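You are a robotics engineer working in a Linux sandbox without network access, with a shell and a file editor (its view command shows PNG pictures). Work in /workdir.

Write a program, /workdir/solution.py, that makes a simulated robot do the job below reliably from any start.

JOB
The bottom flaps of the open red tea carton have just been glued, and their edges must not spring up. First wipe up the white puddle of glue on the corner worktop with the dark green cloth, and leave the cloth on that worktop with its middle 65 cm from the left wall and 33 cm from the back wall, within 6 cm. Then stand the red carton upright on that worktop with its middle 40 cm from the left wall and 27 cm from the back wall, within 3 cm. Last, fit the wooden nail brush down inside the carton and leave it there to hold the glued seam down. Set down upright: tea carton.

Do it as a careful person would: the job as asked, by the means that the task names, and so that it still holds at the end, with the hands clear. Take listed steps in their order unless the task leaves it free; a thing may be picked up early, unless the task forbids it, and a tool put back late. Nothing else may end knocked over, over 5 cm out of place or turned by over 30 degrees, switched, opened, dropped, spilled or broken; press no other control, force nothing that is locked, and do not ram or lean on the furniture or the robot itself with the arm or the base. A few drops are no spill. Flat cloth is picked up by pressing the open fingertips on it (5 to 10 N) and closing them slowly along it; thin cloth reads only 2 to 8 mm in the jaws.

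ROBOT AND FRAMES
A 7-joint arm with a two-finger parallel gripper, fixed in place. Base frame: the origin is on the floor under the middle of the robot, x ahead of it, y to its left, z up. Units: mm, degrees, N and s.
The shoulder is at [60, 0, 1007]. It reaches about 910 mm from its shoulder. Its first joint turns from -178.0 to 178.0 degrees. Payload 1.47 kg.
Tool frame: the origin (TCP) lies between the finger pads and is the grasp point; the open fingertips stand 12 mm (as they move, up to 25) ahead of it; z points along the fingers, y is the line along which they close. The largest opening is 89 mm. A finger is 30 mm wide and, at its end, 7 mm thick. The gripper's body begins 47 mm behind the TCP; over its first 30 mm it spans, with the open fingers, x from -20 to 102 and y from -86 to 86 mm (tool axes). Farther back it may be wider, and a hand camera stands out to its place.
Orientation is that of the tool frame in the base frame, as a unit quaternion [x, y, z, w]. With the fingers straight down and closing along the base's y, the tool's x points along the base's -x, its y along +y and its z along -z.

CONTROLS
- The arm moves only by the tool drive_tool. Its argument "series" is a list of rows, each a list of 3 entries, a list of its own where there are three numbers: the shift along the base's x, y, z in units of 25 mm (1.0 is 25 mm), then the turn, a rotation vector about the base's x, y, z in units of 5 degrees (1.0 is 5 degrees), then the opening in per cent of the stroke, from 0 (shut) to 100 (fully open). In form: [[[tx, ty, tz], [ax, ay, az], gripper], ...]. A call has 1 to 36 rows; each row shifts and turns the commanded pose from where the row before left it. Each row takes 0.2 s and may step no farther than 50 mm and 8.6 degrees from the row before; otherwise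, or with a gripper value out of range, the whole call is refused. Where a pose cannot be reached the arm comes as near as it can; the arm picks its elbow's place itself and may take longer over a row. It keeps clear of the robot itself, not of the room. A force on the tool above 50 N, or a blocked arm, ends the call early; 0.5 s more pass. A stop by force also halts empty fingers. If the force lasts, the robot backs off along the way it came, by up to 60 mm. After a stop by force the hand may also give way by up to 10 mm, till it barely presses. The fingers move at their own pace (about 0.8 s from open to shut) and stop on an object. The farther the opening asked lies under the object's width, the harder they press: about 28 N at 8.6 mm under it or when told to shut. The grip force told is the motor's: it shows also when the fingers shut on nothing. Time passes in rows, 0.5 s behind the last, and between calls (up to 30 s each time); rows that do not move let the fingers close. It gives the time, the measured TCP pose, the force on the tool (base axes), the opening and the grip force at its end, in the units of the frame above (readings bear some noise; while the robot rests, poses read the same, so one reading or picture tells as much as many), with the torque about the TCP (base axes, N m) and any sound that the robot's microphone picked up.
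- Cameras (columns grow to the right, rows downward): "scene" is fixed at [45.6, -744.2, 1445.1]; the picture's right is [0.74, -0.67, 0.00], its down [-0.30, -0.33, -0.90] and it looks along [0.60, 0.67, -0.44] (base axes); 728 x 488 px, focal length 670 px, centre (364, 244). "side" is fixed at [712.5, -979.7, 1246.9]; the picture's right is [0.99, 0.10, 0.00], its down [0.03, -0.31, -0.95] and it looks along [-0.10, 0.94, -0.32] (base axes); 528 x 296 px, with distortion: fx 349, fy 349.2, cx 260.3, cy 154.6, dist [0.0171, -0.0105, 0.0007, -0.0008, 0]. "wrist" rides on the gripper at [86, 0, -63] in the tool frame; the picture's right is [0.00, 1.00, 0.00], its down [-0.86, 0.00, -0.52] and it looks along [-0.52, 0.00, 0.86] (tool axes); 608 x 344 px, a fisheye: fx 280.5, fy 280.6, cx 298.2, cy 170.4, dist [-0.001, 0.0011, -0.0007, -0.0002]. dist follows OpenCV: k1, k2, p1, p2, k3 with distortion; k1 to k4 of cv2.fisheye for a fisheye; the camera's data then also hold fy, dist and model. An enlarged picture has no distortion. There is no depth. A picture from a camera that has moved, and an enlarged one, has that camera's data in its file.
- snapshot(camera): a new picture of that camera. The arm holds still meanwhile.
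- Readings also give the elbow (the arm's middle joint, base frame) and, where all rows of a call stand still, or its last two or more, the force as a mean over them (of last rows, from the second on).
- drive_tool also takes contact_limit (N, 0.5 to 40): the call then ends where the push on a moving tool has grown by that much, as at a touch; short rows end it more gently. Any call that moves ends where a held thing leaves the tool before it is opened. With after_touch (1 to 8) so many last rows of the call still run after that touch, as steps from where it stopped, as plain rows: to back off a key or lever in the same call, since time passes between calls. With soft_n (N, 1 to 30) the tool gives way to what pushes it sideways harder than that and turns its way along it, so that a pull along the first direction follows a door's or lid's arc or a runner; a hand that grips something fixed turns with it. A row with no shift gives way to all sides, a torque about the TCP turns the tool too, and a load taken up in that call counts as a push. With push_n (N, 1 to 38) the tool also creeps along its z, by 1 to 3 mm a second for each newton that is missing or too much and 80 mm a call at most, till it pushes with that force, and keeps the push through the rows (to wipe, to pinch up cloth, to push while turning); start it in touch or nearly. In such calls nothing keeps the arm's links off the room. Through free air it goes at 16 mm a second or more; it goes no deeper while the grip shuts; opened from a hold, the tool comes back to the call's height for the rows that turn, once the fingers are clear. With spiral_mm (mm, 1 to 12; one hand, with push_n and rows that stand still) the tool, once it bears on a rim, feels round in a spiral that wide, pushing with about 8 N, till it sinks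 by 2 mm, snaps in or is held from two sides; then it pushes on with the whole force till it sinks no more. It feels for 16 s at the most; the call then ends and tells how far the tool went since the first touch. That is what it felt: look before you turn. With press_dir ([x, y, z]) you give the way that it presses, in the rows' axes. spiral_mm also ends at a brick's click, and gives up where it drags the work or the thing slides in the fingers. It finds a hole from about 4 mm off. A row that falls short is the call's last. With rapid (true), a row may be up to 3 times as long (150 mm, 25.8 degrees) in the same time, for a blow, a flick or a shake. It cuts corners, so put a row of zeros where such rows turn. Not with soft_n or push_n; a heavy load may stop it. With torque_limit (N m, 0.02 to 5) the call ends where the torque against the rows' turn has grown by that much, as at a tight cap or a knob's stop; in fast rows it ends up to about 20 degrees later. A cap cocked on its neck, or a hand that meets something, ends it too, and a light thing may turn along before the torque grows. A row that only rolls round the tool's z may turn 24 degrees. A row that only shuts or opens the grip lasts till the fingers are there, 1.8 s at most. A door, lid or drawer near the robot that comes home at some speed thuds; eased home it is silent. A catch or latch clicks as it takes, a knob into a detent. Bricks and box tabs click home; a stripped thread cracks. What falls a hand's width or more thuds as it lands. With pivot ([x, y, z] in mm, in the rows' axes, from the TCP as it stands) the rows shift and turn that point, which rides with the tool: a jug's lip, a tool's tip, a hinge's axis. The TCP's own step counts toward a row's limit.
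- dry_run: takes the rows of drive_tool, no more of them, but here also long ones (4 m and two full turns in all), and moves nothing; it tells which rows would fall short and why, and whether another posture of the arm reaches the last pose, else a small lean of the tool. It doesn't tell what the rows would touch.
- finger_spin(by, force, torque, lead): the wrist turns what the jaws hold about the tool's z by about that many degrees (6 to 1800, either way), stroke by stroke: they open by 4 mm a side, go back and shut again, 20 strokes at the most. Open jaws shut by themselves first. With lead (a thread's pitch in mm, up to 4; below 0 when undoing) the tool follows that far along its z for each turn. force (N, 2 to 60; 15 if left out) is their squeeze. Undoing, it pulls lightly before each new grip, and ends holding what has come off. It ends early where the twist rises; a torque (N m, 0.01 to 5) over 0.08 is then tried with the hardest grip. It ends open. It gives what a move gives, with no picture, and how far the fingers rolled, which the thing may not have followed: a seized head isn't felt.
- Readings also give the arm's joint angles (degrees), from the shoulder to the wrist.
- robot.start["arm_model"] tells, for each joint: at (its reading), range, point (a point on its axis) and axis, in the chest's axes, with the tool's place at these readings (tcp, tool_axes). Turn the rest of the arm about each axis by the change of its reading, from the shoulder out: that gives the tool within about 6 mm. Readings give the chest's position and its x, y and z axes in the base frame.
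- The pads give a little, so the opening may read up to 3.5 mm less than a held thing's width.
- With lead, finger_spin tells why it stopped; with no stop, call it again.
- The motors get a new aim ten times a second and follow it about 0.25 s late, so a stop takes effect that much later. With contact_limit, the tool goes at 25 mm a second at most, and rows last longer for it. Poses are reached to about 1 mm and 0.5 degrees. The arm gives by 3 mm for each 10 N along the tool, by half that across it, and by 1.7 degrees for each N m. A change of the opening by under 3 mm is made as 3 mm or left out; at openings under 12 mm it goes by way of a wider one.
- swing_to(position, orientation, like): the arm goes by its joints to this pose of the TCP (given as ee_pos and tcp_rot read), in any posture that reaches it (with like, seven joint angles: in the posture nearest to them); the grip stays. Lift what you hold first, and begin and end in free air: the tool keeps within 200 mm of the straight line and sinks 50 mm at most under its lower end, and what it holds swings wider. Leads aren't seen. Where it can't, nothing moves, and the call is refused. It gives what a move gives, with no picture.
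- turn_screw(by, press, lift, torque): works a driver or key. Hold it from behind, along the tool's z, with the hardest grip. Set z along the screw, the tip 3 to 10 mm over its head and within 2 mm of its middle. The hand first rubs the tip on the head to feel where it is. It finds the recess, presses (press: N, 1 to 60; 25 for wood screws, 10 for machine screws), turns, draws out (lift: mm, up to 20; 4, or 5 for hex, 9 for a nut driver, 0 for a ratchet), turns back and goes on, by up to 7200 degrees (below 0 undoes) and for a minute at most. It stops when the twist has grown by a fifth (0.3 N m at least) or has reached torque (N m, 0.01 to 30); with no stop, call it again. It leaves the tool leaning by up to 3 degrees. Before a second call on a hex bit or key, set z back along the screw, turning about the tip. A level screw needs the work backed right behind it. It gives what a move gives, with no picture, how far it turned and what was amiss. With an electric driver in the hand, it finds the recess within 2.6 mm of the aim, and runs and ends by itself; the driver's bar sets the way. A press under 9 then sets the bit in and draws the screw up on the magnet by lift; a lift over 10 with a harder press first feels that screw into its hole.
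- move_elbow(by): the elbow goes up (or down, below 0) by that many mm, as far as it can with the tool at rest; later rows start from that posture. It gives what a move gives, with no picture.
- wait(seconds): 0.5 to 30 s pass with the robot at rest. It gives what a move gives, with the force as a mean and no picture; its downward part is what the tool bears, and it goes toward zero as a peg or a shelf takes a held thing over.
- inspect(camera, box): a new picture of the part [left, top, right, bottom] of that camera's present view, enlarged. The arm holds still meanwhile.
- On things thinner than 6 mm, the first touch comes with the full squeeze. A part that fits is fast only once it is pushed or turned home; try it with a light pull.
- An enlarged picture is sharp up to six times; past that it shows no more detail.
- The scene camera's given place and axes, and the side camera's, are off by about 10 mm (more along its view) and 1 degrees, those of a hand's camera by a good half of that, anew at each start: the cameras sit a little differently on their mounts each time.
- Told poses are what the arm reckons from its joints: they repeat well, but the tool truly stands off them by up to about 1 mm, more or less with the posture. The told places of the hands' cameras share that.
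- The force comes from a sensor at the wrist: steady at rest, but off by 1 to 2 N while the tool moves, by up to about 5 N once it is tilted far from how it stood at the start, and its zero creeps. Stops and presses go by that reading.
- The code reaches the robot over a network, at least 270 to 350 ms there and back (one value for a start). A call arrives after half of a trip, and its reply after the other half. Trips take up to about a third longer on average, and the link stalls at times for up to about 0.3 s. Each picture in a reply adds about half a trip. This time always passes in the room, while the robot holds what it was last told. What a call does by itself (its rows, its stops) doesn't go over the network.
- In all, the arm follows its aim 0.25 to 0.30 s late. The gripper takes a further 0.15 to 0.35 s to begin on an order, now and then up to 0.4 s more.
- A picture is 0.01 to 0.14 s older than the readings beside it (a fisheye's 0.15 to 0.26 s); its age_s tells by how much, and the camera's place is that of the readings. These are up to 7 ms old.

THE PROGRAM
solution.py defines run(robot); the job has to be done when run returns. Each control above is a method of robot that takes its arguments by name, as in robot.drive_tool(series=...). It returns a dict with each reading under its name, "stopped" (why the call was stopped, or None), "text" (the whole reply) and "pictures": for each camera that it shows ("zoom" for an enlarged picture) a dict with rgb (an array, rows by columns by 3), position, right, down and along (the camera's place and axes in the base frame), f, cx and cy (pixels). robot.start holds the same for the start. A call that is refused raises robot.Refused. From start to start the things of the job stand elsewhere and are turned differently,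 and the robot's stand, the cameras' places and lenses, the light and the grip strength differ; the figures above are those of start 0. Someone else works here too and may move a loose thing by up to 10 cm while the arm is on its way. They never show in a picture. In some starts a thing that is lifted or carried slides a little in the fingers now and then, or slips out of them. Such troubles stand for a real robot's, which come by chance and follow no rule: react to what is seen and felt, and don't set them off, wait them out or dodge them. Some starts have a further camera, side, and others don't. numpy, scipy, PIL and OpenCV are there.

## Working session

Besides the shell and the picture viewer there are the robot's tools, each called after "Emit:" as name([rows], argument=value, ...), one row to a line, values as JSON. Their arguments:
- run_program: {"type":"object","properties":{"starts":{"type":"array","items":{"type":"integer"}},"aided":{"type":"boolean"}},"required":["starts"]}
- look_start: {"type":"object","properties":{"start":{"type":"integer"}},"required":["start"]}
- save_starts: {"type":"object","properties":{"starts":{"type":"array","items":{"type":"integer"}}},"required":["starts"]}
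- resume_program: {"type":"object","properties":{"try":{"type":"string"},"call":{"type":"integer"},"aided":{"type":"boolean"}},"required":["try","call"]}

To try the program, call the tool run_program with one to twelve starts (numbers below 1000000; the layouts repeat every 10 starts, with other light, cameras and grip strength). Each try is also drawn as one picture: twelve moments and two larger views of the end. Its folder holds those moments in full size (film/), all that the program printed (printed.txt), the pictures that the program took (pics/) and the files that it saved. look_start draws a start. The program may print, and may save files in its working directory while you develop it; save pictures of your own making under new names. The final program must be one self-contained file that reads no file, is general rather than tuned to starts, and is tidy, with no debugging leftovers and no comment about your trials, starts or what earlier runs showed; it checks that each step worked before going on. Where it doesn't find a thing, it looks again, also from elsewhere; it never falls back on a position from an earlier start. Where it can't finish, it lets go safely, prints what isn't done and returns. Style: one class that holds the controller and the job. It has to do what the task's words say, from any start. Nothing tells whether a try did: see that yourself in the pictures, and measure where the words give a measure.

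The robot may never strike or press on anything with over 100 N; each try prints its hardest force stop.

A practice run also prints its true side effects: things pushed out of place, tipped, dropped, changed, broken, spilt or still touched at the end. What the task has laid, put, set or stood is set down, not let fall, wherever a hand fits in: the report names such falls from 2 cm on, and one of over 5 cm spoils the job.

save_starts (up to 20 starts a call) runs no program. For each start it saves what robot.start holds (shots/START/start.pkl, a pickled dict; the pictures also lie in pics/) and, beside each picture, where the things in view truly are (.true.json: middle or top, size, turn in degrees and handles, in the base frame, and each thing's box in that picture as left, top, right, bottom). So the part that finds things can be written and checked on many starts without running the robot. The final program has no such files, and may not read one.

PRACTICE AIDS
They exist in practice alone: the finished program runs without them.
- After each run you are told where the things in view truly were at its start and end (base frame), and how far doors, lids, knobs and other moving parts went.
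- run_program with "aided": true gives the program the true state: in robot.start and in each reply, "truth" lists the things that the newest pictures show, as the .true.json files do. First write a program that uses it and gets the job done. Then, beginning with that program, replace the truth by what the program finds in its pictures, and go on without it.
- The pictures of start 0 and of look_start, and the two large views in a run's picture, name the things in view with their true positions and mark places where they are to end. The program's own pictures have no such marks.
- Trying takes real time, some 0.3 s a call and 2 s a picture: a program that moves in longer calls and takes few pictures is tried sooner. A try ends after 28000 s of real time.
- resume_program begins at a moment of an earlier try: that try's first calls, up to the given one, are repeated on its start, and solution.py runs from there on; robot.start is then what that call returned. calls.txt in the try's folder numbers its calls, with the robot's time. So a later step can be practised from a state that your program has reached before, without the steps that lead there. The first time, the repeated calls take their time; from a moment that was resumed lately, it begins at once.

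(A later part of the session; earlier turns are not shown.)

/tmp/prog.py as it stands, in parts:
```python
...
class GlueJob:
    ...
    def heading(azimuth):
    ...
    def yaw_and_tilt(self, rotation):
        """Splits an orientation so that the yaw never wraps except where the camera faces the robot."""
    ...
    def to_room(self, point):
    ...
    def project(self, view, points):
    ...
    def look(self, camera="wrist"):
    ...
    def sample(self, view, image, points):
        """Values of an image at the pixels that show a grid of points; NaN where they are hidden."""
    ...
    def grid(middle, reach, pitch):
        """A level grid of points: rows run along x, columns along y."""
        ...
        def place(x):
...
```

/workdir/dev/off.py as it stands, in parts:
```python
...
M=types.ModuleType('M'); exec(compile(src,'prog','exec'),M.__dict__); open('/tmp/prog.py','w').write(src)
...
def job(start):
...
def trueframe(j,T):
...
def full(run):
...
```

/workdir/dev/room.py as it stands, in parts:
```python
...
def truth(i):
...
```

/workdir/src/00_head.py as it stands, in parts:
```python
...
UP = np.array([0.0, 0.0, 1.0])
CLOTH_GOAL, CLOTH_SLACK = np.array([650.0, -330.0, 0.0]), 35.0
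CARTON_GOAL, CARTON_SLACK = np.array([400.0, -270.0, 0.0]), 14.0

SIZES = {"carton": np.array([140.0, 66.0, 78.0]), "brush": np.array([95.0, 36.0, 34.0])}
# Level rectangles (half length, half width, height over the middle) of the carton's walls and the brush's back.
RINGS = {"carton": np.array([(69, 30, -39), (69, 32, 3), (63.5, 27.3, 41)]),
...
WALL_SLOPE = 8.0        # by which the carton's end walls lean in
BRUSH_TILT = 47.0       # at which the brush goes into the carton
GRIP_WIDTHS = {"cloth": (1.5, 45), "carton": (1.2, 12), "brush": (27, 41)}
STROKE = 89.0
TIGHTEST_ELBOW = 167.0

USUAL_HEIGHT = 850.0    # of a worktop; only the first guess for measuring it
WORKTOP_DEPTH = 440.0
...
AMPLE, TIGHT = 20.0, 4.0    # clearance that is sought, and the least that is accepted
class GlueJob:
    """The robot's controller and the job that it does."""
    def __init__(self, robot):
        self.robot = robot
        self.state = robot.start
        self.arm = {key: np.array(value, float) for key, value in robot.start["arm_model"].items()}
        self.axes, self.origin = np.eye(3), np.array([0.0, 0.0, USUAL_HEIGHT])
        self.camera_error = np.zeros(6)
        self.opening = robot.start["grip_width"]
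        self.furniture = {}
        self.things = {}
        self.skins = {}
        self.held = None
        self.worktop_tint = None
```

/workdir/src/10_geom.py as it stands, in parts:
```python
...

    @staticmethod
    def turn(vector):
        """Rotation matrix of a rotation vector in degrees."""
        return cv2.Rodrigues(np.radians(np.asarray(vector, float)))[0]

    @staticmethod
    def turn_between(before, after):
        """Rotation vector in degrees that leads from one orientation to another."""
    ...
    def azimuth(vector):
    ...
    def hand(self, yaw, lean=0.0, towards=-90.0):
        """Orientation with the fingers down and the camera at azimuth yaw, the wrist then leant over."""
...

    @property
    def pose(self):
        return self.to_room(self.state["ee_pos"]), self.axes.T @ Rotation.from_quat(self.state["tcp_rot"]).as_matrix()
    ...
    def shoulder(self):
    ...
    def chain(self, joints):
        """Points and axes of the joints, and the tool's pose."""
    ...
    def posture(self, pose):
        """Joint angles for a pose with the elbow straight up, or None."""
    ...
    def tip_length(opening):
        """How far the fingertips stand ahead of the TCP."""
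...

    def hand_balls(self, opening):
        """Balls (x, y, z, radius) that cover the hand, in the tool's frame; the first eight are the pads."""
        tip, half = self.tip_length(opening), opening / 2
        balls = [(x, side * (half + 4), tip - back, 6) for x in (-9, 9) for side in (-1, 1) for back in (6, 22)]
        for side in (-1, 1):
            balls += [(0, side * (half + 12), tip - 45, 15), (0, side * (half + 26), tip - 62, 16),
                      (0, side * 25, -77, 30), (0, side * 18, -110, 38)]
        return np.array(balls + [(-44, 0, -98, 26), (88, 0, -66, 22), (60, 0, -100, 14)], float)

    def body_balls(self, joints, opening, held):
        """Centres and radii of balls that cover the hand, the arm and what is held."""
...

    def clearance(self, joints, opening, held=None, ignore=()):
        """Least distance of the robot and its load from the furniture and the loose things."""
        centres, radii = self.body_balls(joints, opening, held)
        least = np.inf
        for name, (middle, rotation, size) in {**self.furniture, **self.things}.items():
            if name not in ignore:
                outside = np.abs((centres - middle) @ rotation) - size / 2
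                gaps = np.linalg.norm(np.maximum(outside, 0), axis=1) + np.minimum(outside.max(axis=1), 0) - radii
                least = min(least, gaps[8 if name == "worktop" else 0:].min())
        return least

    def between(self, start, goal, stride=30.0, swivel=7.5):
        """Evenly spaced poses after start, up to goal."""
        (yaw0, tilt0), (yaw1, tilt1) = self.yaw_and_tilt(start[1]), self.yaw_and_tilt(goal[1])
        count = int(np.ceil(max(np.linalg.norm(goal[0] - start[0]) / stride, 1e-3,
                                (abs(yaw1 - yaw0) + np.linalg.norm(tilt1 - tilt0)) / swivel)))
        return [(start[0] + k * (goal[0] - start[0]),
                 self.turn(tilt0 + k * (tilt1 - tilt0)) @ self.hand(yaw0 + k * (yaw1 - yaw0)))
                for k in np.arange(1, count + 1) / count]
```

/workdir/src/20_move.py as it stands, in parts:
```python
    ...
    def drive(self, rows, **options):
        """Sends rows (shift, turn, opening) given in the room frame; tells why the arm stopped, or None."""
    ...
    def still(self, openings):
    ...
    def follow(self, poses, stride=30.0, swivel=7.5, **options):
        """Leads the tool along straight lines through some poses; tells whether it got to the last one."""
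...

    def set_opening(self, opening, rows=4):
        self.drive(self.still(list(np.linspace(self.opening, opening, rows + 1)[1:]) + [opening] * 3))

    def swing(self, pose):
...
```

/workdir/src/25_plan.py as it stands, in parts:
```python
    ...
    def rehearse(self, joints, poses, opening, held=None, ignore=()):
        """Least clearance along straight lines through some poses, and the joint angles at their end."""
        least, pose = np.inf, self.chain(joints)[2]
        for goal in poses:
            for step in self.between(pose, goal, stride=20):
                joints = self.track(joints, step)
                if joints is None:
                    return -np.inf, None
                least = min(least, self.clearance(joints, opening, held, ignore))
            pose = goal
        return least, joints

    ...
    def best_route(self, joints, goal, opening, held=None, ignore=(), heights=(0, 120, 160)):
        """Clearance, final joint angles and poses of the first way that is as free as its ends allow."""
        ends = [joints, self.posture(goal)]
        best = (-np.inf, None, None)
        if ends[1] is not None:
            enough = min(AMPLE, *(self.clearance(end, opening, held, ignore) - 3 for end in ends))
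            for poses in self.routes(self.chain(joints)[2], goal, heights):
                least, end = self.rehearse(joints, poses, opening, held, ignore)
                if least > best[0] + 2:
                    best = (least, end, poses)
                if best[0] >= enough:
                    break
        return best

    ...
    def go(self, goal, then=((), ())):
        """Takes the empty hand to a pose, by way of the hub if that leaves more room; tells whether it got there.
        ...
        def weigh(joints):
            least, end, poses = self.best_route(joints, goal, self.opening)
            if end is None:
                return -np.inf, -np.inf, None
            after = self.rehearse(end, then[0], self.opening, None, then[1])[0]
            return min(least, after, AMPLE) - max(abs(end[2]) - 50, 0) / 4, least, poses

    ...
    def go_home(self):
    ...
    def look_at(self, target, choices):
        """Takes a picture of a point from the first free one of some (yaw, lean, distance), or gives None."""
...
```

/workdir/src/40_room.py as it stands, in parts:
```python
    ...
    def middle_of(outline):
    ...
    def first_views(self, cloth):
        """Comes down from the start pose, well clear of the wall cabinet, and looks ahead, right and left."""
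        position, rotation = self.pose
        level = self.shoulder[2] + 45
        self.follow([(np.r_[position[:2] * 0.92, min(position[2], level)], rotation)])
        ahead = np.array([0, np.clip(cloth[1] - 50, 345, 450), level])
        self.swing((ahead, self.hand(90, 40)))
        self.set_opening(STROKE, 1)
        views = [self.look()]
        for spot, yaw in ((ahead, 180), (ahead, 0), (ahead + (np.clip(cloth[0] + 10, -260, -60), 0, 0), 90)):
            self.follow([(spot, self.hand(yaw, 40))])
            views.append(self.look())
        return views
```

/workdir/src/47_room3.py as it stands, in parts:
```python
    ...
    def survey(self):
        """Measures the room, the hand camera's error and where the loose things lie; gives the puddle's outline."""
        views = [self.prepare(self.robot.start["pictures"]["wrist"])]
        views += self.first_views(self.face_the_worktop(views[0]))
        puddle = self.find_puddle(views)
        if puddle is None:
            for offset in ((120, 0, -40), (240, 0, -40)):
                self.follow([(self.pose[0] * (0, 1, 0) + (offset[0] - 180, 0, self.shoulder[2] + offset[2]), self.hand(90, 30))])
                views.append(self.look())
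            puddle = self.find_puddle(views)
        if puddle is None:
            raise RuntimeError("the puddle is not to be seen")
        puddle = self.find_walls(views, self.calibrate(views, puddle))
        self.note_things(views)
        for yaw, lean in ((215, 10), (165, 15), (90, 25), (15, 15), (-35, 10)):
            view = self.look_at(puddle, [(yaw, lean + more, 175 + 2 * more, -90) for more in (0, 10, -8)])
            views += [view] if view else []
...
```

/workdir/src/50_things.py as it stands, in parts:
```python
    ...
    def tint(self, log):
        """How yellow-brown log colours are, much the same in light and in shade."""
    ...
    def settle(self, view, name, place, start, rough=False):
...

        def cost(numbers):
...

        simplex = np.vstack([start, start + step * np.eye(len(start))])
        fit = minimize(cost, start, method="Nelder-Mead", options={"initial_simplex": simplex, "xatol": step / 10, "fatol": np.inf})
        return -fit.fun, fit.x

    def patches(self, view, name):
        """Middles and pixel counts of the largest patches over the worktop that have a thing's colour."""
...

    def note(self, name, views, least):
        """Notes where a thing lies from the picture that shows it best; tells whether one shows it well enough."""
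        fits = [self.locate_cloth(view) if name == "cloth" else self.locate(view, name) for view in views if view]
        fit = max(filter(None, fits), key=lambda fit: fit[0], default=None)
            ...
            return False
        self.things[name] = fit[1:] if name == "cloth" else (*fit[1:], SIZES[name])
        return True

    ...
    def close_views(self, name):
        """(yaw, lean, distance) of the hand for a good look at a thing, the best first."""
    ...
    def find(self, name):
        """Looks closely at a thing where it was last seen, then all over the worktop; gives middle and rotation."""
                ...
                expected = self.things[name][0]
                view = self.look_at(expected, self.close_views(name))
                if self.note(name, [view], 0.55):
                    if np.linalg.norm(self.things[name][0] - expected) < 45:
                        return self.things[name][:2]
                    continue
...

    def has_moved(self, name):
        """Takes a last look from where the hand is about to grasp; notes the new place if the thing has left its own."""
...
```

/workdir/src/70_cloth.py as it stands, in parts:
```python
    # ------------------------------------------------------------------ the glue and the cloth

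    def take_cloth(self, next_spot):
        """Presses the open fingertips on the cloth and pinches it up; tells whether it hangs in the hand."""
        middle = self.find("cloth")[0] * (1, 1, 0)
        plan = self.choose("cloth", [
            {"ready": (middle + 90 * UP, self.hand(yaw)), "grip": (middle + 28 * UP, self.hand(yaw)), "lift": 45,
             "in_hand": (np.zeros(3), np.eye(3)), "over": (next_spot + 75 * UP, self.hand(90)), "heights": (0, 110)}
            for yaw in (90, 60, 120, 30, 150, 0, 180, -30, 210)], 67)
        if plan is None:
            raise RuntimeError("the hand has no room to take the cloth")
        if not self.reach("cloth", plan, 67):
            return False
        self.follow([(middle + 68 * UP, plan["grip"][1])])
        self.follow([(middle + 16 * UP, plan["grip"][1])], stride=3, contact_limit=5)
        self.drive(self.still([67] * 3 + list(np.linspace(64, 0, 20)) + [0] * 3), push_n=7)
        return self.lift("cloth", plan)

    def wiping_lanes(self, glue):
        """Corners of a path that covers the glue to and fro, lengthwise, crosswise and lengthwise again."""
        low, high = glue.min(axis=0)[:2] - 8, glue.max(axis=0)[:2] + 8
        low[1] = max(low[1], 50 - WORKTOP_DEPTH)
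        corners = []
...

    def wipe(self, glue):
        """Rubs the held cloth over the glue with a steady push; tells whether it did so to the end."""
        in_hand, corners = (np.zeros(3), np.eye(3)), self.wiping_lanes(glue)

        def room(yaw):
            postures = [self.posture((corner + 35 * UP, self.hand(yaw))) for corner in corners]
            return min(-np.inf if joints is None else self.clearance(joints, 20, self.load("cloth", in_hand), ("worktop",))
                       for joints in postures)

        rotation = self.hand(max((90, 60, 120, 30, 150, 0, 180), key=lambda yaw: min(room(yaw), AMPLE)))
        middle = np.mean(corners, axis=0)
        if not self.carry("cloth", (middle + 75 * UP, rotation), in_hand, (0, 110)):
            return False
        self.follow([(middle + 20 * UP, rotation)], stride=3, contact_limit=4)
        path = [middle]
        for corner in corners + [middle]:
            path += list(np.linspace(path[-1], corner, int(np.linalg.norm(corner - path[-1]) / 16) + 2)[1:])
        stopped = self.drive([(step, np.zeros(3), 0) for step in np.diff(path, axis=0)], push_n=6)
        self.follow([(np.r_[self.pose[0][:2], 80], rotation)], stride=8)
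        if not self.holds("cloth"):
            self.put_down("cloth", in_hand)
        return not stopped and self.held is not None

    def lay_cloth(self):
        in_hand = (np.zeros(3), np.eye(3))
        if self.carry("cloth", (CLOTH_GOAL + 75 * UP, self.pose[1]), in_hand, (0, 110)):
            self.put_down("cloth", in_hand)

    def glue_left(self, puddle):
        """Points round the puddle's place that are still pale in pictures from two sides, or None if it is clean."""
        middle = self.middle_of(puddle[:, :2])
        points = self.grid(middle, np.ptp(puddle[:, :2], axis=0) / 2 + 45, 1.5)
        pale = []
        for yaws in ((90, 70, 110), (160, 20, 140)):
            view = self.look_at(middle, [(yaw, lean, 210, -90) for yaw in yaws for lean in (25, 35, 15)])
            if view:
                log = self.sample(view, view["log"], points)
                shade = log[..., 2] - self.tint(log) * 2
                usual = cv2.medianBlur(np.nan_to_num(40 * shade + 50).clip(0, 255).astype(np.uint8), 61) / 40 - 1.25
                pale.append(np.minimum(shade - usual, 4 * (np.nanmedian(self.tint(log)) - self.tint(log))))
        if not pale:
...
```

View /workdir/view/a.png

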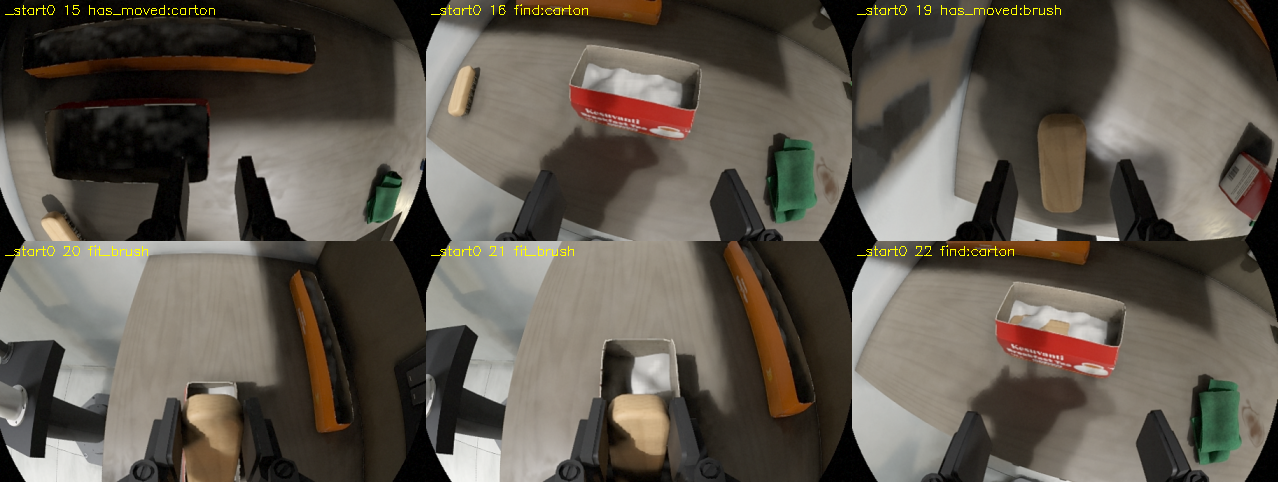

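```bash
cd /workdir; cp -r src /tmp/src_013; python - <<'E'
import re
def sub(f,a,b,n=1):
    s=open(f).read(); assert s.count(a)>=1,(f,a); open(f,'w').write(s.replace(a,b) if n==0 else s.replace(a,b,n))
sub('src/00_head.py','        self.worktop_tint = None\n','')
sub('src/00_head.py','''STROKE = 89.0
''','''STROKE = 89.0
BRUSH_SEAT = (28.0, 46.0)   # heights between which the fingertips meet a brush that lies flat in the carton
''')
s=open('src/10_geom.py').read()
a=s.index('    def hand_balls'); b=s.index('    def between')
s=s[:a]+'''    def body_balls(self, joints, opening, load):
        """Centres and radii of balls that cover the pads (8), the finger links (4), the load, the hand and the arm."""
        points, axes, (position, rotation) = self.chain(joints)
        tip, half, sides = self.tip_length(opening), opening / 2, (-1, 1)
        local = [(x, side * (half + 4), tip - back, 6) for x in (-9, 9) for side in sides for back in (6, 22)]
        local += [(0, side * (half + out), tip - back, 15.5) for side in sides for out, back in ((12, 45), (26, 62))]
        local += list(load) + [(0, side * y, z, r) for side in sides for y, z, r in ((25, -77, 30), (18, -110, 38))]
        local = np.array(local + [(-44, 0, -98, 26), (88, 0, -66, 22), (60, 0, -100, 14)], float)
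        forearm = np.array([(back, 0, 50) for back in range(150, 345, 24)] + [
            (135, 10, 46), (120, 20, 42), (105, 30, 40), (90, 40, 38), (60, 52, 36), (30, 58, 36), (0, 58, 38)])
        top = points[6] - 97 * axes[6]
        centres = np.vstack([position + local[:, :3] @ rotation.T,
                             points[4] - np.outer(forearm[:, 0], axes[4]) - np.outer(forearm[:, 1], axes[5]),
                             np.linspace(points[4], top, 3), np.linspace(top, points[6], 4), points[3]])
        return centres, np.r_[local[:, 3], forearm[:, 2], [44] * 7, 62]

    def clearance(self, joints, opening, load=(), touch=()):
        """Least distance of the robot and its load from the furniture and the loose things.

        The fingers and the load may touch what is named in touch, and the pads the worktop.
        """
        centres, radii = self.body_balls(joints, opening, load)
        least = np.inf
        for name, (middle, rotation, size) in {**self.furniture, **self.things}.items():
            outside = np.abs((centres - middle) @ rotation) - size / 2
            gaps = np.linalg.norm(np.maximum(outside, 0), axis=1) + np.minimum(outside.max(axis=1), 0) - radii
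            first = 12 + len(load) if name in touch else 8 if name == "worktop" else 0
            least = min(least, gaps[first:].min())
        return least

'''+s[b:]
open('src/10_geom.py','w').write(s)
sub('src/20_move.py','''    def set_opening(self, opening, rows=4):
        self.drive(self.still(list(np.linspace(self.opening, opening, rows + 1)[1:]) + [opening] * 3))
''','''    def set_opening(self, opening, steps=1):
        """Opens or shuts the fingers, slowly if in many steps. Under 13 mm the gripper cannot make small steps."""
        if abs(opening - self.opening) > 1:
            widths = np.linspace(self.opening, opening, steps + 1)[1:-1]
            self.drive(self.still([*widths[widths > 13], opening, opening, opening]))
''')
s=open('src/25_plan.py').read()
s=s.replace('held=None, ignore=()','load=(), touch=()').replace('held, ignore','load, touch').replace('self.opening, None, then[1]','self.opening, (), then[1]')
s=s.replace('''min(least, after, AMPLE) - max(abs(end[2]) - 50, 0) / 4,''','''min(least, after, AMPLE) - self.awkwardness(end),''')
s=s.replace('''    @property
    def hub''','''    @staticmethod
    def awkwardness(joints):
        """What an elbow that is swivelled far to the side costs, in mm of clearance."""
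        return max(abs(joints[2]) - 50, 0) / 5

    @property
    def hub''')
open('src/25_plan.py','w').write(s)
sub('src/47_room3.py','''            for offset in ((120, 0, -40), (240, 0, -40)):
                self.follow([(self.pose[0] * (0, 1, 0) + (offset[0] - 180, 0, self.shoulder[2] + offset[2]), self.hand(90, 30))])
                views.append(self.look())''','''            for sideways in (-70, 70):
                self.follow([(np.r_[sideways, self.pose[0][1:]], self.hand(90, 25))])
                views.append(self.look())''')
sub('src/45_room2.py','self.set_opening(STROKE, 1)','self.set_opening(STROKE)') if 'STROKE, 1' in open('src/45_room2.py').read() else None
sub('src/40_room.py','self.set_opening(STROKE, 1)','self.set_opening(STROKE)')
sub('src/50_things.py','self.set_opening(STROKE, 1)','self.set_opening(STROKE)')
sub('src/50_things.py','''        fit = minimize(cost, start, method="Nelder-Mead", options={"initial_simplex": simplex, "xatol": step / 10, "fatol": np.inf})
''','''        fit = minimize(cost, start, method="Nelder-Mead", bounds=np.c_[start - 100, start + 100],
                       options={"initial_simplex": simplex, "xatol": step / 10, "fatol": np.inf})
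''')
s=open('src/50_things.py').read()
a=s.index('    def has_moved')
s=s[:a]+'''    def without(self, view, names):
        """A copy of a picture in which the pixels that should show some things count as hidden."""
        free = view["free"].copy()
        for middle, rotation, size in (self.things[name] for name in names):
            corners = np.array(list(itertools.product(np.linspace(-0.5, 0.5, 5), repeat=3))) * (size + 14)
            outline = self.project(view, middle + corners @ rotation.T)
            cv2.fillConvexPoly(free, cv2.convexHull(outline.astype(np.int32)), 0)
        return {**{key: value for key, value in view.items() if isinstance(key, str)}, "free": free}

    def has_moved(self, name):
        """Takes a last look from just over a thing; notes the new place if the thing has left its own."""
        view, before = self.look(), self.things[name][0]
        if name == "carton":
            # From above it shows too little red to be measured, but red beside it gives it away.
            moved = any(area > 400 for _, area in self.patches(self.without(view, [name]), name))
            if moved:
                self.note(name, [view], 0.45)
            return moved
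        if not self.note(name, [view], 0.55):
            return True
        return np.linalg.norm(self.things[name][0] - before) > (20 if name == "cloth" else 5)
'''
s=s.replace('''    def note(self, name, views, least):
        """Notes where a thing lies from the picture that shows it best; tells whether one shows it well enough."""
''','''    def note(self, name, views, least, beyond=0.0):
        """Notes where a thing lies from the picture that shows it best; tells whether one shows it well enough.

        A place that is known already is kept unless the new one lies more than beyond from it.
        """
''').replace('''        self.things[name] = fit[1:] if name == "cloth" else (*fit[1:], SIZES[name])
''','''        if name not in self.things or np.linalg.norm(fit[1] - self.things[name][0]) >= beyond:
            self.things[name] = fit[1:] if name == "cloth" else (*fit[1:], SIZES[name])
''').replace('''                view = self.look_at(expected, self.close_views(name))
''','''                view = self.look_at(expected, self.close_views(name))
                for other in set(self.things) - {name}:
                    self.note(other, [view], 0.75, beyond=25)
''')
open('src/50_things.py','w').write(s)
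E
cat > src/60_grip.py <<'E'

    # ------------------------------------------------------------------ taking and leaving things

    @staticmethod
    def raised(pose, by):
        return pose[0] + by * UP, pose[1]

    @staticmethod
    def backed(pose, by):
        return pose[0] - by * pose[1][:, 2], pose[1]

    @staticmethod
    def relative(pose, placing):
        """A thing's placing as seen from the tool at a pose."""
        return (placing[0] - pose[0]) @ pose[1], pose[1].T @ placing[1]

    @staticmethod
    def pose_for(placing, in_hand):
        """The tool's pose that brings a held thing to a placing."""
        rotation = placing[1] @ in_hand[1].T
        return placing[0] - rotation @ in_hand[0], rotation

    @staticmethod
    def load(name, in_hand):
        """Balls that stand for a held thing. A rigid one's have radii below 0: it needs less room than the arm."""
        if name == "cloth":
            return np.array([(x, 0, 12, 28) for x in (-30, 0, 30)], float)
        points = np.array(list(itertools.product(np.linspace(-0.5, 0.5, 7), (-0.5, 0, 0.5), (-0.5, 0.5))))
        return np.c_[in_hand[0] + (points * SIZES[name]) @ in_hand[1].T, np.full(len(points), -6)]

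    def holds(self):
        """Whether the opening still fits the thing that was taken."""
        low, high = GRIP_WIDTHS[self.held]
        return low < self.state["grip_width"] < high

    def choose(self, name, plans):
        """The plan for moving a thing that leaves the most room at the least cost; None if none can be done.

        A plan is a dict. "ready" and "grip" are the poses before and at the grasp, "in_hand" is the thing's placing
        in the tool's frame, "over" the pose to which it is carried at one of some "heights", "down" the pose where
        it is let go "onto" something, and "cost" how much clearance (mm) a better plan is worth.
        """
        opening, home = OPENINGS[name], self.posture(self.hub)

        def standing_room(plan):
            load = self.load(name, plan["in_hand"])
            checks = [(plan["ready"], (), (), 8), (plan["grip"], (), (name,), 0), (plan["over"], load, (name,), 0)]
            postures = [self.posture(check[0]) for check in checks]
            if any(joints is None for joints in postures):
                return -np.inf
            return min(AMPLE, *(self.clearance(joints, opening, load, touch) + bonus
                                for joints, (_, load, touch, bonus) in zip(postures, checks)))

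        def moving_room(plan):
            load = self.load(name, plan["in_hand"])
            joints = self.best_route(home, plan["ready"], opening)[1]
            taking, joints = self.rehearse(joints, [plan["grip"], self.raised(plan["grip"], LIFTS[name])], opening, (), (name,))
            carrying, joints, _ = self.best_route(joints, plan["over"], opening / 2, load, (name,), plan["heights"])
            leaving, joints = self.rehearse(joints, [plan["down"]], opening / 2, load, (name, "worktop", plan["onto"]))
            return min(taking, carrying, leaving), 0 if joints is None else self.awkwardness(joints)

        best, best_merit = None, -np.inf
        rated = [(room - plan["cost"], room, plan) for plan in plans for room in [standing_room(plan)] if room >= TIGHT]
        for hope, room, plan in sorted(rated, key=lambda item: -item[0])[:24]:
            if hope <= best_merit + 1:
                break
            moving, awkwardness = moving_room(plan)
            merit = min(room, moving) - plan["cost"] - awkwardness
            if moving >= TIGHT and merit > best_merit:
                best, best_merit = plan, merit
        return best

    def reach(self, name, plan):
        """Brings the open hand to a plan's pose before the grasp; tells whether the thing is still there."""
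        self.set_opening(OPENINGS[name])
        if not self.go(plan["ready"], then=([plan["grip"]], (name,))):
            self.withdraw()
            return False
        return not self.has_moved(name)

    def take(self, name, plan):
        """Grips the carton or the brush and lifts it; tells whether it is in the hand."""
        if not self.reach(name, plan):
            return False
        if not self.follow([plan["grip"]], stride=3, contact_limit=3):
            self.withdraw()
            return False
        self.set_opening(GRIP_WIDTHS[name][0] * (name == "brush") * 0.8, steps=6)
        return self.lift(name, plan["in_hand"])

    def lift(self, name, in_hand):
        """Lifts what the fingers have shut on; lets go again if that is not the thing."""
        self.held, self.in_hand = name, in_hand
        if self.holds():
            self.follow([self.raised(self.pose, LIFTS[name])], stride=6)
        if not self.holds():
            self.let_go()
            return False
        del self.things[name]
        return True

    def carry(self, goal, heights):
        """Carries the held thing to a pose; tells whether it is there. If not, the hand ends empty."""
        load = self.load(self.held, self.in_hand)
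        for _ in range(4):
            least, _, poses = self.best_route(self.joints, goal, self.state["grip_width"], load, (), heights)
            if least < 0:
                break
            arrived = self.follow(poses, stride=18, swivel=5)
            if not self.holds():
                break
            if arrived:
                return True
        self.put_down()
        return False

    def lower(self, pose, stride=2.0):
        """Lowers the held thing towards a pose till it meets something; a slide in the fingers does not end that."""
        for _ in range(3):
            self.follow([pose], stride=stride, contact_limit=3)
            if "left the tool" not in (self.state["stopped"] or "") or not self.holds():
                break

    def put_down(self):
        """Lowers the held thing till it rests, lets go and draws back. Notes where it should now be."""
        name = self.held
        if self.holds():
            position, rotation = self.pose
            balls = self.load(name, self.in_hand)
            gap = np.min((position + balls[:, :3] @ rotation.T)[:, 2] - np.maximum(balls[:, 3], 0))
            self.lower(self.raised(self.pose, -max(gap, 0) - 7), 4 if name == "cloth" else 2)
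        position, rotation = self.pose
        middle, yaw = position + rotation @ self.in_hand[0], self.azimuth(rotation @ self.in_hand[1][:, 0])
        self.things[name] = (np.r_[middle[:2], SIZES[name][2] / 2], self.turn(yaw * UP), SIZES[name])
        self.let_go()

    def let_go(self):
        self.set_opening(RELEASES[self.held], steps=10 if self.held == "cloth" else 3)
        self.held = None
        self.withdraw()

    def withdraw(self):
        """Draws the hand back from the things, along its fingers or straight up, as far as there is room."""
        touch = tuple(self.things)
        enough = min(TIGHT, self.clearance(self.joints, self.opening, (), touch) - 1)
        for by, move in itertools.product((65, 50, 35, 20), (self.backed, self.raised)):
            if self.rehearse(self.joints, [move(self.pose, by)], self.opening, (), touch)[0] >= enough:
                self.follow([move(self.pose, by)], stride=8)
                return
E
python - <<'E'
def sub(f,a,b):
    s=open(f).read(); assert a in s,(f,a); open(f,'w').write(s.replace(a,b,1))
import os; os.chdir('/workdir')
sub('src/60_grip.py','GRIP_WIDTHS[name][0] * (name == "brush") * 0.8','SQUEEZES[name]')
sub('src/00_head.py','''SIZES = {"carton": np.array([140.0, 66.0, 78.0]), "brush": np.array([95.0, 36.0, 34.0])}
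''','''SIZES = {"carton": np.array([140.0, 66.0, 78.0]), "brush": np.array([95.0, 36.0, 34.0]),
         "cloth": np.array([120.0, 120.0, 44.0])}
''')
sub('src/00_head.py','''GRIP_WIDTHS = {"cloth": (1.5, 45), "carton": (1.2, 12), "brush": (27, 41)}
STROKE = 89.0
BRUSH_SEAT = (28.0, 46.0)   # heights between which the fingertips meet a brush that lies flat in the carton
''','''BRUSH_SEAT = (28, 46)   # heights between which the fingertips meet a brush that lies flat in the carton

# The fingers' openings: before a grasp, asked in it, read while the thing is held, and to let it go.
OPENINGS = {"cloth": 67, "carton": 28, "brush": 58}
SQUEEZES = {"cloth": 0, "carton": 0, "brush": 22}
GRIP_WIDTHS = {"cloth": (1.5, 45), "carton": (1.2, 12), "brush": (27, 41)}
RELEASES = {"cloth": 72, "carton": 24, "brush": 46}
LIFTS = {"cloth": 45, "carton": 18, "brush": 22}
STROKE = 89.0
''')
sub('src/00_head.py','        self.held = None\n','        self.held, self.in_hand = None, None\n')
sub('src/25_plan.py','''        least, pose = np.inf, self.chain(joints)[2]
''','''        if joints is None:
            return -np.inf, None
        least, pose = np.inf, self.chain(joints)[2]
''')
sub('src/25_plan.py','''        if ends[1] is not None:
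''','''        if all(end is not None for end in ends):
''')
s=open('src/70_cloth.py').read()
lanes=s[s.index('    def wiping_lanes'):s.index('    def wipe(')]
open('src/70_cloth.py','w').write('''
    # ------------------------------------------------------------------ the glue and the cloth

    def take_cloth(self):
        """Presses the open fingertips on the cloth and pinches it up; tells whether it hangs in the hand."""
        middle, in_hand = self.find("cloth")[0] * (1, 1, 0), (np.zeros(3), np.eye(3))
        over = (CLOTH_GOAL + 75 * UP, self.hand(90))
        plan = self.choose("cloth", [
            {"ready": (middle + 90 * UP, self.hand(yaw)), "grip": (middle + 28 * UP, self.hand(yaw)),
             "in_hand": in_hand, "over": over, "heights": CLOTH_HEIGHTS, "down": over, "onto": "worktop",
             "cost": abs(yaw - 90) / 30}
            for yaw in range(-30, 211, 30)])
        if plan is None:
            raise RuntimeError("the hand has no room to take the cloth")
        if not self.reach("cloth", plan):
            return False
        self.follow([(middle + 68 * UP, plan["grip"][1])])
        self.follow([(middle + 16 * UP, plan["grip"][1])], stride=3, contact_limit=5)
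        self.drive(self.still([self.opening] * 3 + list(np.linspace(self.opening - 3, 0, 20)) + [0] * 3), push_n=7)
        return self.lift("cloth", in_hand)

'''+lanes+'''    def wipe(self, glue):
        """Rubs the held cloth over the glue with a steady push; tells whether it did so to the end."""
        corners, load = self.wiping_lanes(glue), self.load("cloth", self.in_hand)

        def room(yaw):
            postures = [self.posture((corner + 35 * UP, self.hand(yaw))) for corner in corners]
            return min(-np.inf if joints is None else self.clearance(joints, 20, load, ("worktop",))
                       for joints in postures)

        rotation = self.hand(max((90, 60, 120, 30, 150, 0, 180), key=lambda yaw: min(room(yaw), AMPLE)))
        middle = np.mean(corners, axis=0)
        if not self.carry((middle + 75 * UP, rotation), CLOTH_HEIGHTS):
            return False
        self.lower((middle + 20 * UP, rotation), stride=3)
        path = [middle]
        for corner in corners + [middle]:
            path += list(np.linspace(path[-1], corner, int(np.linalg.norm(corner - path[-1]) / 16) + 2)[1:])
        stopped = not self.holds() or self.drive([(step, np.zeros(3), 0) for step in np.diff(path, axis=0)], push_n=6)
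        if self.holds():
            self.follow([(np.r_[self.pose[0][:2], 80], rotation)], stride=8)
        if not self.holds():
            self.put_down()
        return not stopped

    def glue_left(self, puddle):
        """Points round the puddle's place that are still pale in pictures from two sides, or None if it is clean."""
        middle = self.middle_of(puddle[:, :2])
        points = self.grid(middle, np.ptp(puddle[:, :2], axis=0) / 2 + 45, 1.5)
        pale = []
        for yaws in ((90, 70, 110), (160, 20, 140)):
            view = self.look_at(middle, [(yaw, lean, 210, -90) for yaw in yaws for lean in (25, 35, 15)])
            if view:
                log = self.sample(self.without(view, self.things), view["log"], points)
                shade = log[..., 2] - self.tint(log) * 2
                usual = cv2.medianBlur(np.nan_to_num(40 * shade + 50).clip(0, 255).astype(np.uint8), 61) / 40 - 1.25
                pale.append(np.minimum(shade - usual, 4 * (np.nanmedian(self.tint(log)) - self.tint(log))))
        if not pale:
            raise RuntimeError("the wiped place cannot be looked at")
        on_worktop = points[..., 1] > 12 - WORKTOP_DEPTH
        glue = ndimage.binary_opening((np.min(pale, axis=0) > 0.2) & on_worktop, np.ones((2, 2)))
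        return points[glue] if glue.sum() > 12 else None

    def lay_cloth(self):
        """Moves the cloth till it is seen to lie in its place."""
        for _ in range(ATTEMPTS):
            if self.held and self.carry((CLOTH_GOAL + 75 * UP, self.pose[1]), CLOTH_HEIGHTS):
                self.put_down()
            if np.linalg.norm((self.find("cloth")[0] - CLOTH_GOAL)[:2]) < CLOTH_SLACK:
                return
            self.take_cloth()
        raise RuntimeError("the cloth does not get to its place")

    def wipe_up(self, puddle):
        """Wipes till no glue is seen and leaves the cloth in its place."""
        glue = puddle
        for _ in range(3):
            if not any(self.take_cloth() and self.wipe(glue) for _ in range(ATTEMPTS)):
                raise RuntimeError("the cloth does not stay in the hand")
            self.lay_cloth()
            glue = self.glue_left(puddle)
            if glue is None:
                return
        print("Not sure: after three wipes the worktop still looks pale in places.")
''')
sub('src/00_head.py','STROKE = 89.0\n','CLOTH_HEIGHTS = (0, 110, 140)   # of the hand on its way with the cloth; at 0 it goes straight\nATTEMPTS = 8\nSTROKE = 89.0\n')
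E
cat > src/80_carton.py <<'E'

    # ------------------------------------------------------------------ the carton

    def carton_plans(self, middle, rotation):
        """Ways to pinch an end wall of the carton and stand it in its place, best lengthwise along the back wall."""
        yaw = self.azimuth(rotation[:, 0])
        nearest = round(yaw / 180) * 180
        for lean, final_yaw, end, side in itertools.product((24, 33, 14, 42), {nearest, yaw}, (1, -1), (1, -1)):
            outwards, across = end * rotation[:, 0], side * rotation[:, 1]
            tool = self.hand(self.azimuth(across), lean, self.azimuth(-across))
            grip = (middle + 64 * outwards - 2 * across + (32.7 + 0.1 * lean) * UP,
                    self.turn(WALL_SLOPE * np.cross(outwards, UP)) @ tool)
            in_hand = self.relative(grip, (middle, rotation))
            down = self.pose_for((CARTON_GOAL + middle[2] * UP, self.turn(final_yaw * UP)), in_hand)
            yield {"ready": self.backed(grip, 52), "grip": grip, "in_hand": in_hand,
                   "over": self.raised(down, LIFTS["carton"]), "heights": (0, grip[0][2] + 46),
                   "down": down, "onto": "worktop", "cost": abs(lean - 25) / 6 + abs(final_yaw - nearest) / 8}

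    def stand_carton(self):
        """Moves the carton till it is seen to stand in its place."""
        for _ in range(ATTEMPTS + 1):
            middle, rotation = self.find("carton")
            if np.linalg.norm((middle - CARTON_GOAL)[:2]) < CARTON_SLACK:
                return
            plan = self.choose("carton", self.carton_plans(middle, rotation))
            if plan is None:
                self.lay_brush_aside()
            elif self.take("carton", plan) and self.carry(plan["over"], plan["heights"]):
                self.put_down()
        raise RuntimeError("the carton does not get to its place")
E
cat > src/85_brush.py <<'E'

    # ------------------------------------------------------------------ the brush

    def entry(self, in_hand, outwards, depth):
        """The tool's pose with the brush slanting into the carton, its held end up and towards outwards.

        At depth 0 the brush hangs just over the mouth; at 1 it is as low as the fingers, which are too wide for
        the mouth, let it go.
        """
        level = np.column_stack([outwards, np.cross(UP, outwards), UP])
        rotation = self.turn(BRUSH_TILT * np.cross(outwards, UP)) @ level
        corner = rotation @ (SIZES["brush"] / 2 * (-1, 0, -1))
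        rim = SIZES["carton"][2]
        middle = self.things["carton"][0] * (1, 1, 0) - (30 + 12 * depth) * outwards - corner
        position, tool = self.pose_for((middle, rotation), in_hand)
        tips = min((position + tool @ (x, 0, self.tip_length(36)))[2] for x in (-15, 15))
        return position + ((1 - depth) * (rim + 16) + depth * max(rim + 1.5 - tips, 4)) * UP, tool

    def brush_grips(self, middle, rotation, along=34):
        """Beginnings of plans that grip the brush some way from its middle; its x then points to the held end."""
        height = 10 if rotation[2, 2] > 0.5 else 2
        for lean, end, side in itertools.product((15, 25, 5, 35, -8), (1, -1), (1, -1)):
            outwards = end * rotation[:, 0]
            tool = self.hand(self.azimuth(side * outwards), lean, self.azimuth(outwards))
            grip = self.backed((middle + along * outwards + height * UP, tool), self.tip_length(36) - 8)
            yield {"ready": self.backed(grip, 45), "grip": grip, "cost": abs(lean - 18) / 5,
                   "in_hand": self.relative(grip, (middle, self.turn(self.azimuth(outwards) * UP)))}

    def brush_plans(self, middle, rotation):
        for plan, way in itertools.product(self.brush_grips(middle, rotation), (1, -1)):
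            outwards = way * self.things["carton"][1][:, 0]
            yield dict(plan, over=self.entry(plan["in_hand"], outwards, 0), heights=(0, 110, 150),
                       down=self.entry(plan["in_hand"], outwards, 1), onto="carton")

    def lay_brush_aside(self):
        """Moves the brush to an open part of the worktop, where it is in nobody's way and easy to take."""
        if "brush" not in self.things:
            raise RuntimeError("the hand has no room to move the carton")
        middle, rotation = self.find("brush")
        spots = [spot for spot in np.array([(225, -365, 17), (220, -200, 17), (590, -170, 17)])
                 if np.linalg.norm(spot - middle) > 40]
        plans = []
        for along, spot, yaw in itertools.product((10, 34), spots, (-90, 0, 90, 180)):
            for plan in self.brush_grips(middle, rotation, along):
                down = self.pose_for((spot, self.turn(yaw * UP)), plan["in_hand"])
                plans.append(dict(plan, over=self.raised(down, LIFTS["brush"]), heights=(0, 90, 135),
                                  down=down, onto="worktop"))
        plan = self.choose("brush", plans)
        if plan is None:
            raise RuntimeError("the hand has no room to take the brush")
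        if self.take("brush", plan) and self.carry(plan["over"], plan["heights"]):
            self.put_down()

    def insert_brush(self, plan):
        """Lowers the brush from over the mouth into the carton and lets it go; lays it down outside if it sticks."""
        if not self.has_moved("carton"):
            self.lower(plan["down"], stride=3)
            if self.pose[0][2] < plan["down"][0][2] + 30 or not self.holds():
                self.let_go()
                return
        self.follow([plan["over"]], stride=6)
        if self.carry(self.raised(plan["grip"], LIFTS["brush"]), plan["heights"]):
            self.put_down()

    def feel_into_carton(self):
        """Presses the shut fingers lightly down into the carton; gives the height where they meet something, or 0."""
        middle, rotation = self.things["carton"][:2]
        across = self.azimuth(rotation[:, 1]) % 180
        self.set_opening(14)
        for lean, yaw in itertools.product((0, 10), (across, across + 180)):
            tool = self.hand(yaw, lean)
            high, low = (self.backed((middle * (1, 1, 0) + height * UP, tool), self.tip_length(14)) for height in (118, 20))
            if self.go(high, then=([low], ("carton",))):
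                free = self.follow([low], stride=3, contact_limit=4)
                height = (self.pose[0] + self.tip_length(14) * tool[:, 2])[2]
                self.follow([high], stride=8)
                return 0 if free else height
        raise RuntimeError("the hand has no room to feel into the carton")

    def fit_brush(self):
        """Takes the brush by one end and lowers it into the carton, till it is felt to lie flat in there."""
        for _ in range(ATTEMPTS):
            plan = self.choose("brush", self.brush_plans(*self.find("brush")))
            if plan is None:
                self.lay_brush_aside()
            elif self.take("brush", plan):
                if self.carry(plan["over"], plan["heights"]):
                    self.insert_brush(plan)
                expected = self.things.pop("brush", None)
                self.stand_carton()
                height = self.feel_into_carton()
                if BRUSH_SEAT[0] < height < BRUSH_SEAT[1]:
                    return
                if height:
                    raise RuntimeError("the brush sits askew in the carton")
                if expected:
                    self.things["brush"] = expected
        raise RuntimeError("the brush does not get into the carton")
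E
cat > src/90_job.py <<'E'

    # ------------------------------------------------------------------ the job

    def check_places(self):
        """Looks once more at the cloth and the carton, and puts back what has left its place."""
        self.lay_cloth()
        self.stand_carton()

    def work(self):
        steps = [("wiping up the glue and leaving the cloth in its place", lambda: self.wipe_up(self.survey())),
                 ("standing the carton in its place", self.stand_carton),
                 ("fitting the brush into the carton", self.fit_brush),
                 ("the last check of the cloth's and the carton's place", self.check_places)]
        try:
            while steps:
                steps[0][1]()
                del steps[0]
        except (RuntimeError, self.robot.Refused) as trouble:
            print(f"Stopped: {trouble}. Not done: {'; '.join(name for name, _ in steps)}.")
        try:
            if self.held:
                self.put_down()
            if self.furniture:
                self.go_home()
        except (RuntimeError, self.robot.Refused) as trouble:
            print(f"The arm stays where it is: {trouble}.")
        if not steps:
            print("The job is done.")


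def run(robot):
    GlueJob(robot).work()
E
dev/build.sh full; ls shots/0 shots/0/pics; python -c "
import scipy,cv2;print(scipy.__version__,cv2.__version__)"; cat dev/room.py | head -30
```

```text
1264 solution.py
shots/0:
pics
start.pkl

shots/0/pics:
000_scene.json
000_scene.png
000_scene.true.json
000_side.json
000_side.png
000_side.true.json
000_wrist.json
000_wrist.png
000_wrist.true.json
1.16.1 4.12.0
import pickle,json,numpy as np,glob
def truth(i):
    T={}
    for f in glob.glob(f'/workdir/shots/{i}/pics/*.true.json'):
        for t in json.load(open(f))['things']: T[t['name']]=t
    return T
def frame(T):
    w=T['corner worktop']; a=np.radians(w['yaw'])
    U=np.array([np.cos(a),np.sin(a),0]); # away from left wall
    V=np.array([np.sin(a),-np.cos(a),0]) # away from back wall
    O=np.array(w['top'])-430*U-230*V
    return O,U,V
if __name__=='__main__':
  for i in range(20):
    s=pickle.load(open(f'/workdir/shots/{i}/start.pkl','rb')); T=truth(i); O,U,V=frame(T)
    r=lambda p:np.round([(np.array(p)-O)@U,(np.array(p)-O)@V,p[2]-850]).astype(int).tolist()
    y=T['corner worktop']['yaw']
    print(i,'yaw',y,'sh',r([60,0,1007]),'tcp',r(s['ee_pos']),'cloth',r(T['dark green cloth']['centre']),'box',r(T['tea box']['centre']),T['tea box']['yaw']-y,'brush',r(T['nail brush']['centre']),(T['nail brush']['yaw']-y)%180,'cam',r(s['pictures']['scene']['position']),'side',r(s['pictures']['side']['position']) if 'side' in s['pictures'] else None,[k for k in T if k not in('dark green cloth','tea box','nail brush','corner worktop')])
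    print('     ',s['joint angles'], s['chest position'])
```

```bash
cd /workdir; cat > dev/feas.py <<'E'
from off import *
import time,itertools,sys
from multiprocessing import Pool
N=int(sys.argv[1])
def setup(i):
    st=pickle.load(open(f'/workdir/shots/{i}/start.pkl','rb')); T=truth(i); j=job(st); trueframe(j,T)
    for n,k in (('carton','tea box'),('brush','nail brush'),('cloth','dark green cloth')):
        p=j.to_room(T[k]['centre']); p[2]=M.SIZES[n][2]/2
        j.things[n]=(p,j.turn((T[k]['yaw']-T['corner worktop']['yaw'])*UP),M.SIZES[n]*1)
    j.things['cloth']=(M.CLOTH_GOAL+22*UP,np.eye(3),M.SIZES['cloth'])
    return j
def valid(j,n):
    p,R,s=j.things[n]; pts=p+(np.array(list(itertools.product(np.linspace(-.5,.5,9),np.linspace(-.5,.5,5),[0])))*s)@R.T
    if pts[:,0].min()<3 or pts[:,1].min()<-438 or pts[:,1].max()>-90: return False
    for m,(q,Q,t) in j.things.items():
        if m!=n and (np.abs((pts-q)@Q)[:,:2]<t[:2]/2+5).all(1).any(): return False
    return True
def displace(j,n,rng):
    old=j.things[n]
    for _ in range(100):
        j.things[n]=(old[0]+j.heading(rng.uniform(0,360))*rng.uniform(30,100),j.turn(rng.uniform(-30,30)*UP)@old[1],old[2])
        if valid(j,n): return
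    j.things[n]=old
def desc(j,n,plan):
    if plan is None: return 'NONE'
    y,t=j.yaw_and_tilt(plan['grip'][1]); y2,t2=j.yaw_and_tilt(plan['down'][1]); J=j.posture(plan['down'])
    return 'yaw%.0f t%.0f->%.0f t%.0f c%.0f'%(y,np.linalg.norm(t),y2,np.linalg.norm(t2),plan['cost'])
def one(i):
    rng=np.random.RandomState(i); out=[]; j=setup(i); t=time.time()
    s='%d carton %s'%(i,desc(j,'carton',j.choose('carton',j.carton_plans(*j.things['carton'][:2]))))
    bad=[]
    for k in range(N):
        j=setup(i); displace(j,'carton',rng)
        if j.choose('carton',j.carton_plans(*j.things['carton'][:2])) is None:
            b=j.things.pop('brush'); ok=j.choose('carton',j.carton_plans(*j.things['carton'][:2])) is not None
            bad.append(('c',j.things['carton'][0][:2].round().tolist(),round(j.azimuth(j.things['carton'][1][:,0])),ok))
    for k in range(N+1):
        j=setup(i); j.things['carton']=(M.CARTON_GOAL+39*UP,j.turn(1*UP),M.SIZES['carton'])
        if k: displace(j,'brush',rng)
        t=time.time(); plan=j.choose('brush',j.brush_plans(*j.things['brush'][:2]))
        if k==0: s+=' | brush %s %.1fs'%(desc(j,'brush',plan),time.time()-t)
        if plan is None:
            j.find=lambda n:j.things[n][:2]; j.take=lambda *a:False
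            try: j.lay_brush_aside(); ok=True
            except RuntimeError: ok=False
            bad.append(('b',j.things['brush'][0][:2].round().tolist(),round(j.azimuth(j.things['brush'][1][:,0])),ok))
    return s+' '+str(bad)
if __name__=='__main__':
    for r in Pool(4).map(one,range(10)): print(r)
E
nproc; time dev/py dev/feas.py 15
```

```text
2multiprocessing.pool.RemoteTraceback: 
"""
Traceback (most recent call last):
  File "/workdir/dev/feas.py", line 29, in one
    rng=np.random.RandomState(i); out=[]; j=setup(i); t=time.time()
                                            ~~~~~^^^
  File "/workdir/dev/feas.py", line 9, in setup
    j.things[n]=(p,j.turn((T[k]['yaw']-T['corner worktop']['yaw'])*UP),M.SIZES[n]*1)
                           ~~~~^^^^^^^
KeyError: 'yaw'
"""

The above exception was the direct cause of the following exception:

Traceback (most recent call last):
  File "/workdir/dev/feas.py", line 49, in <module>
    for r in Pool(4).map(one,range(10)): print(r)
             ~~~~~~~~~~~^^^^^^^^^^^^^^^
KeyError: 'yaw'

real	0m0.463s
user	0m0.537s
sys	0m0.098s
```

```bash
cd /workdir; sed -i "s/T\[k\]\['yaw'\]-/T[k].get('yaw',0)-/; s/Pool(4)/Pool(2)/" dev/feas.py; time OMP_NUM_THREADS=1 dev/py dev/feas.py 12
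```

```text
0 carton yaw92 t25->92 t25 c0 | brush yaw111 t8->181 t55 c5 0.3s []
1 carton yaw92 t25->92 t25 c0 | brush yaw126 t5->1 t42 c3 0.3s [('b', [60.0, -250.0], -78, True), ('b', [67.0, -295.0], -83, True)]
2 carton yaw92 t25->92 t25 c0 | brush yaw6 t8->181 t55 c5 0.3s []
3 carton yaw92 t25->92 t25 c0 | brush NONE 0.2s [('b', [45.0, -165.0], 14, False), ('b', [89.0, -147.0], 42, False), ('b', [67.0, -135.0], -8, True), ('b', [82.0, -119.0], -13, False), ('b', [79.0, -152.0], 42, False)]
4 carton yaw92 t25->92 t25 c0 | brush yaw35 t8->1 t55 c5 1.1s []
5 carton yaw92 t25->92 t25 c0 | brush yaw-22 t8->1 t55 c5 0.3s []
6 carton yaw92 t34->92 t34 c1 | brush yaw181 t8->1 t55 c5 3.0s [('b', [291.0, -144.0], -12, True)]
7 carton yaw92 t25->92 t25 c0 | brush yaw42 t5->181 t42 c3 0.3s []
8 carton yaw92 t25->92 t25 c0 | brush yaw56 t5->1 t42 c3 0.3s [('c', [81.0, -187.0], -26, False), ('b', [55.0, -342.0], -104, False), ('b', [42.0, -311.0], -107, False)]
9 carton yaw92 t25->92 t25 c0 | brush NONE 0.2s [('b', [76.0, -324.0], -156, True), ('b', [106.0, -252.0], -144, True), ('b', [105.0, -339.0], -147, True), ('b', [117.0, -314.0], -138, True), ('b', [97.0, -290.0], -165, True), ('b', [66.0, -231.0], 175, True), ('b', [86.0, -280.0], -172, True), ('b', [68.0, -383.0], -151, True), ('b', [82.0, -285.0], -149, True), ('b', [78.0, -372.0], -180, True), ('b', [133.0, -357.0], -178, True), ('b', [144.0, -266.0], -153, True), ('b', [71.0, -254.0], -167, True)]
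real	2m7.869s
user	3m16.361s
sys	0m0.209s
```

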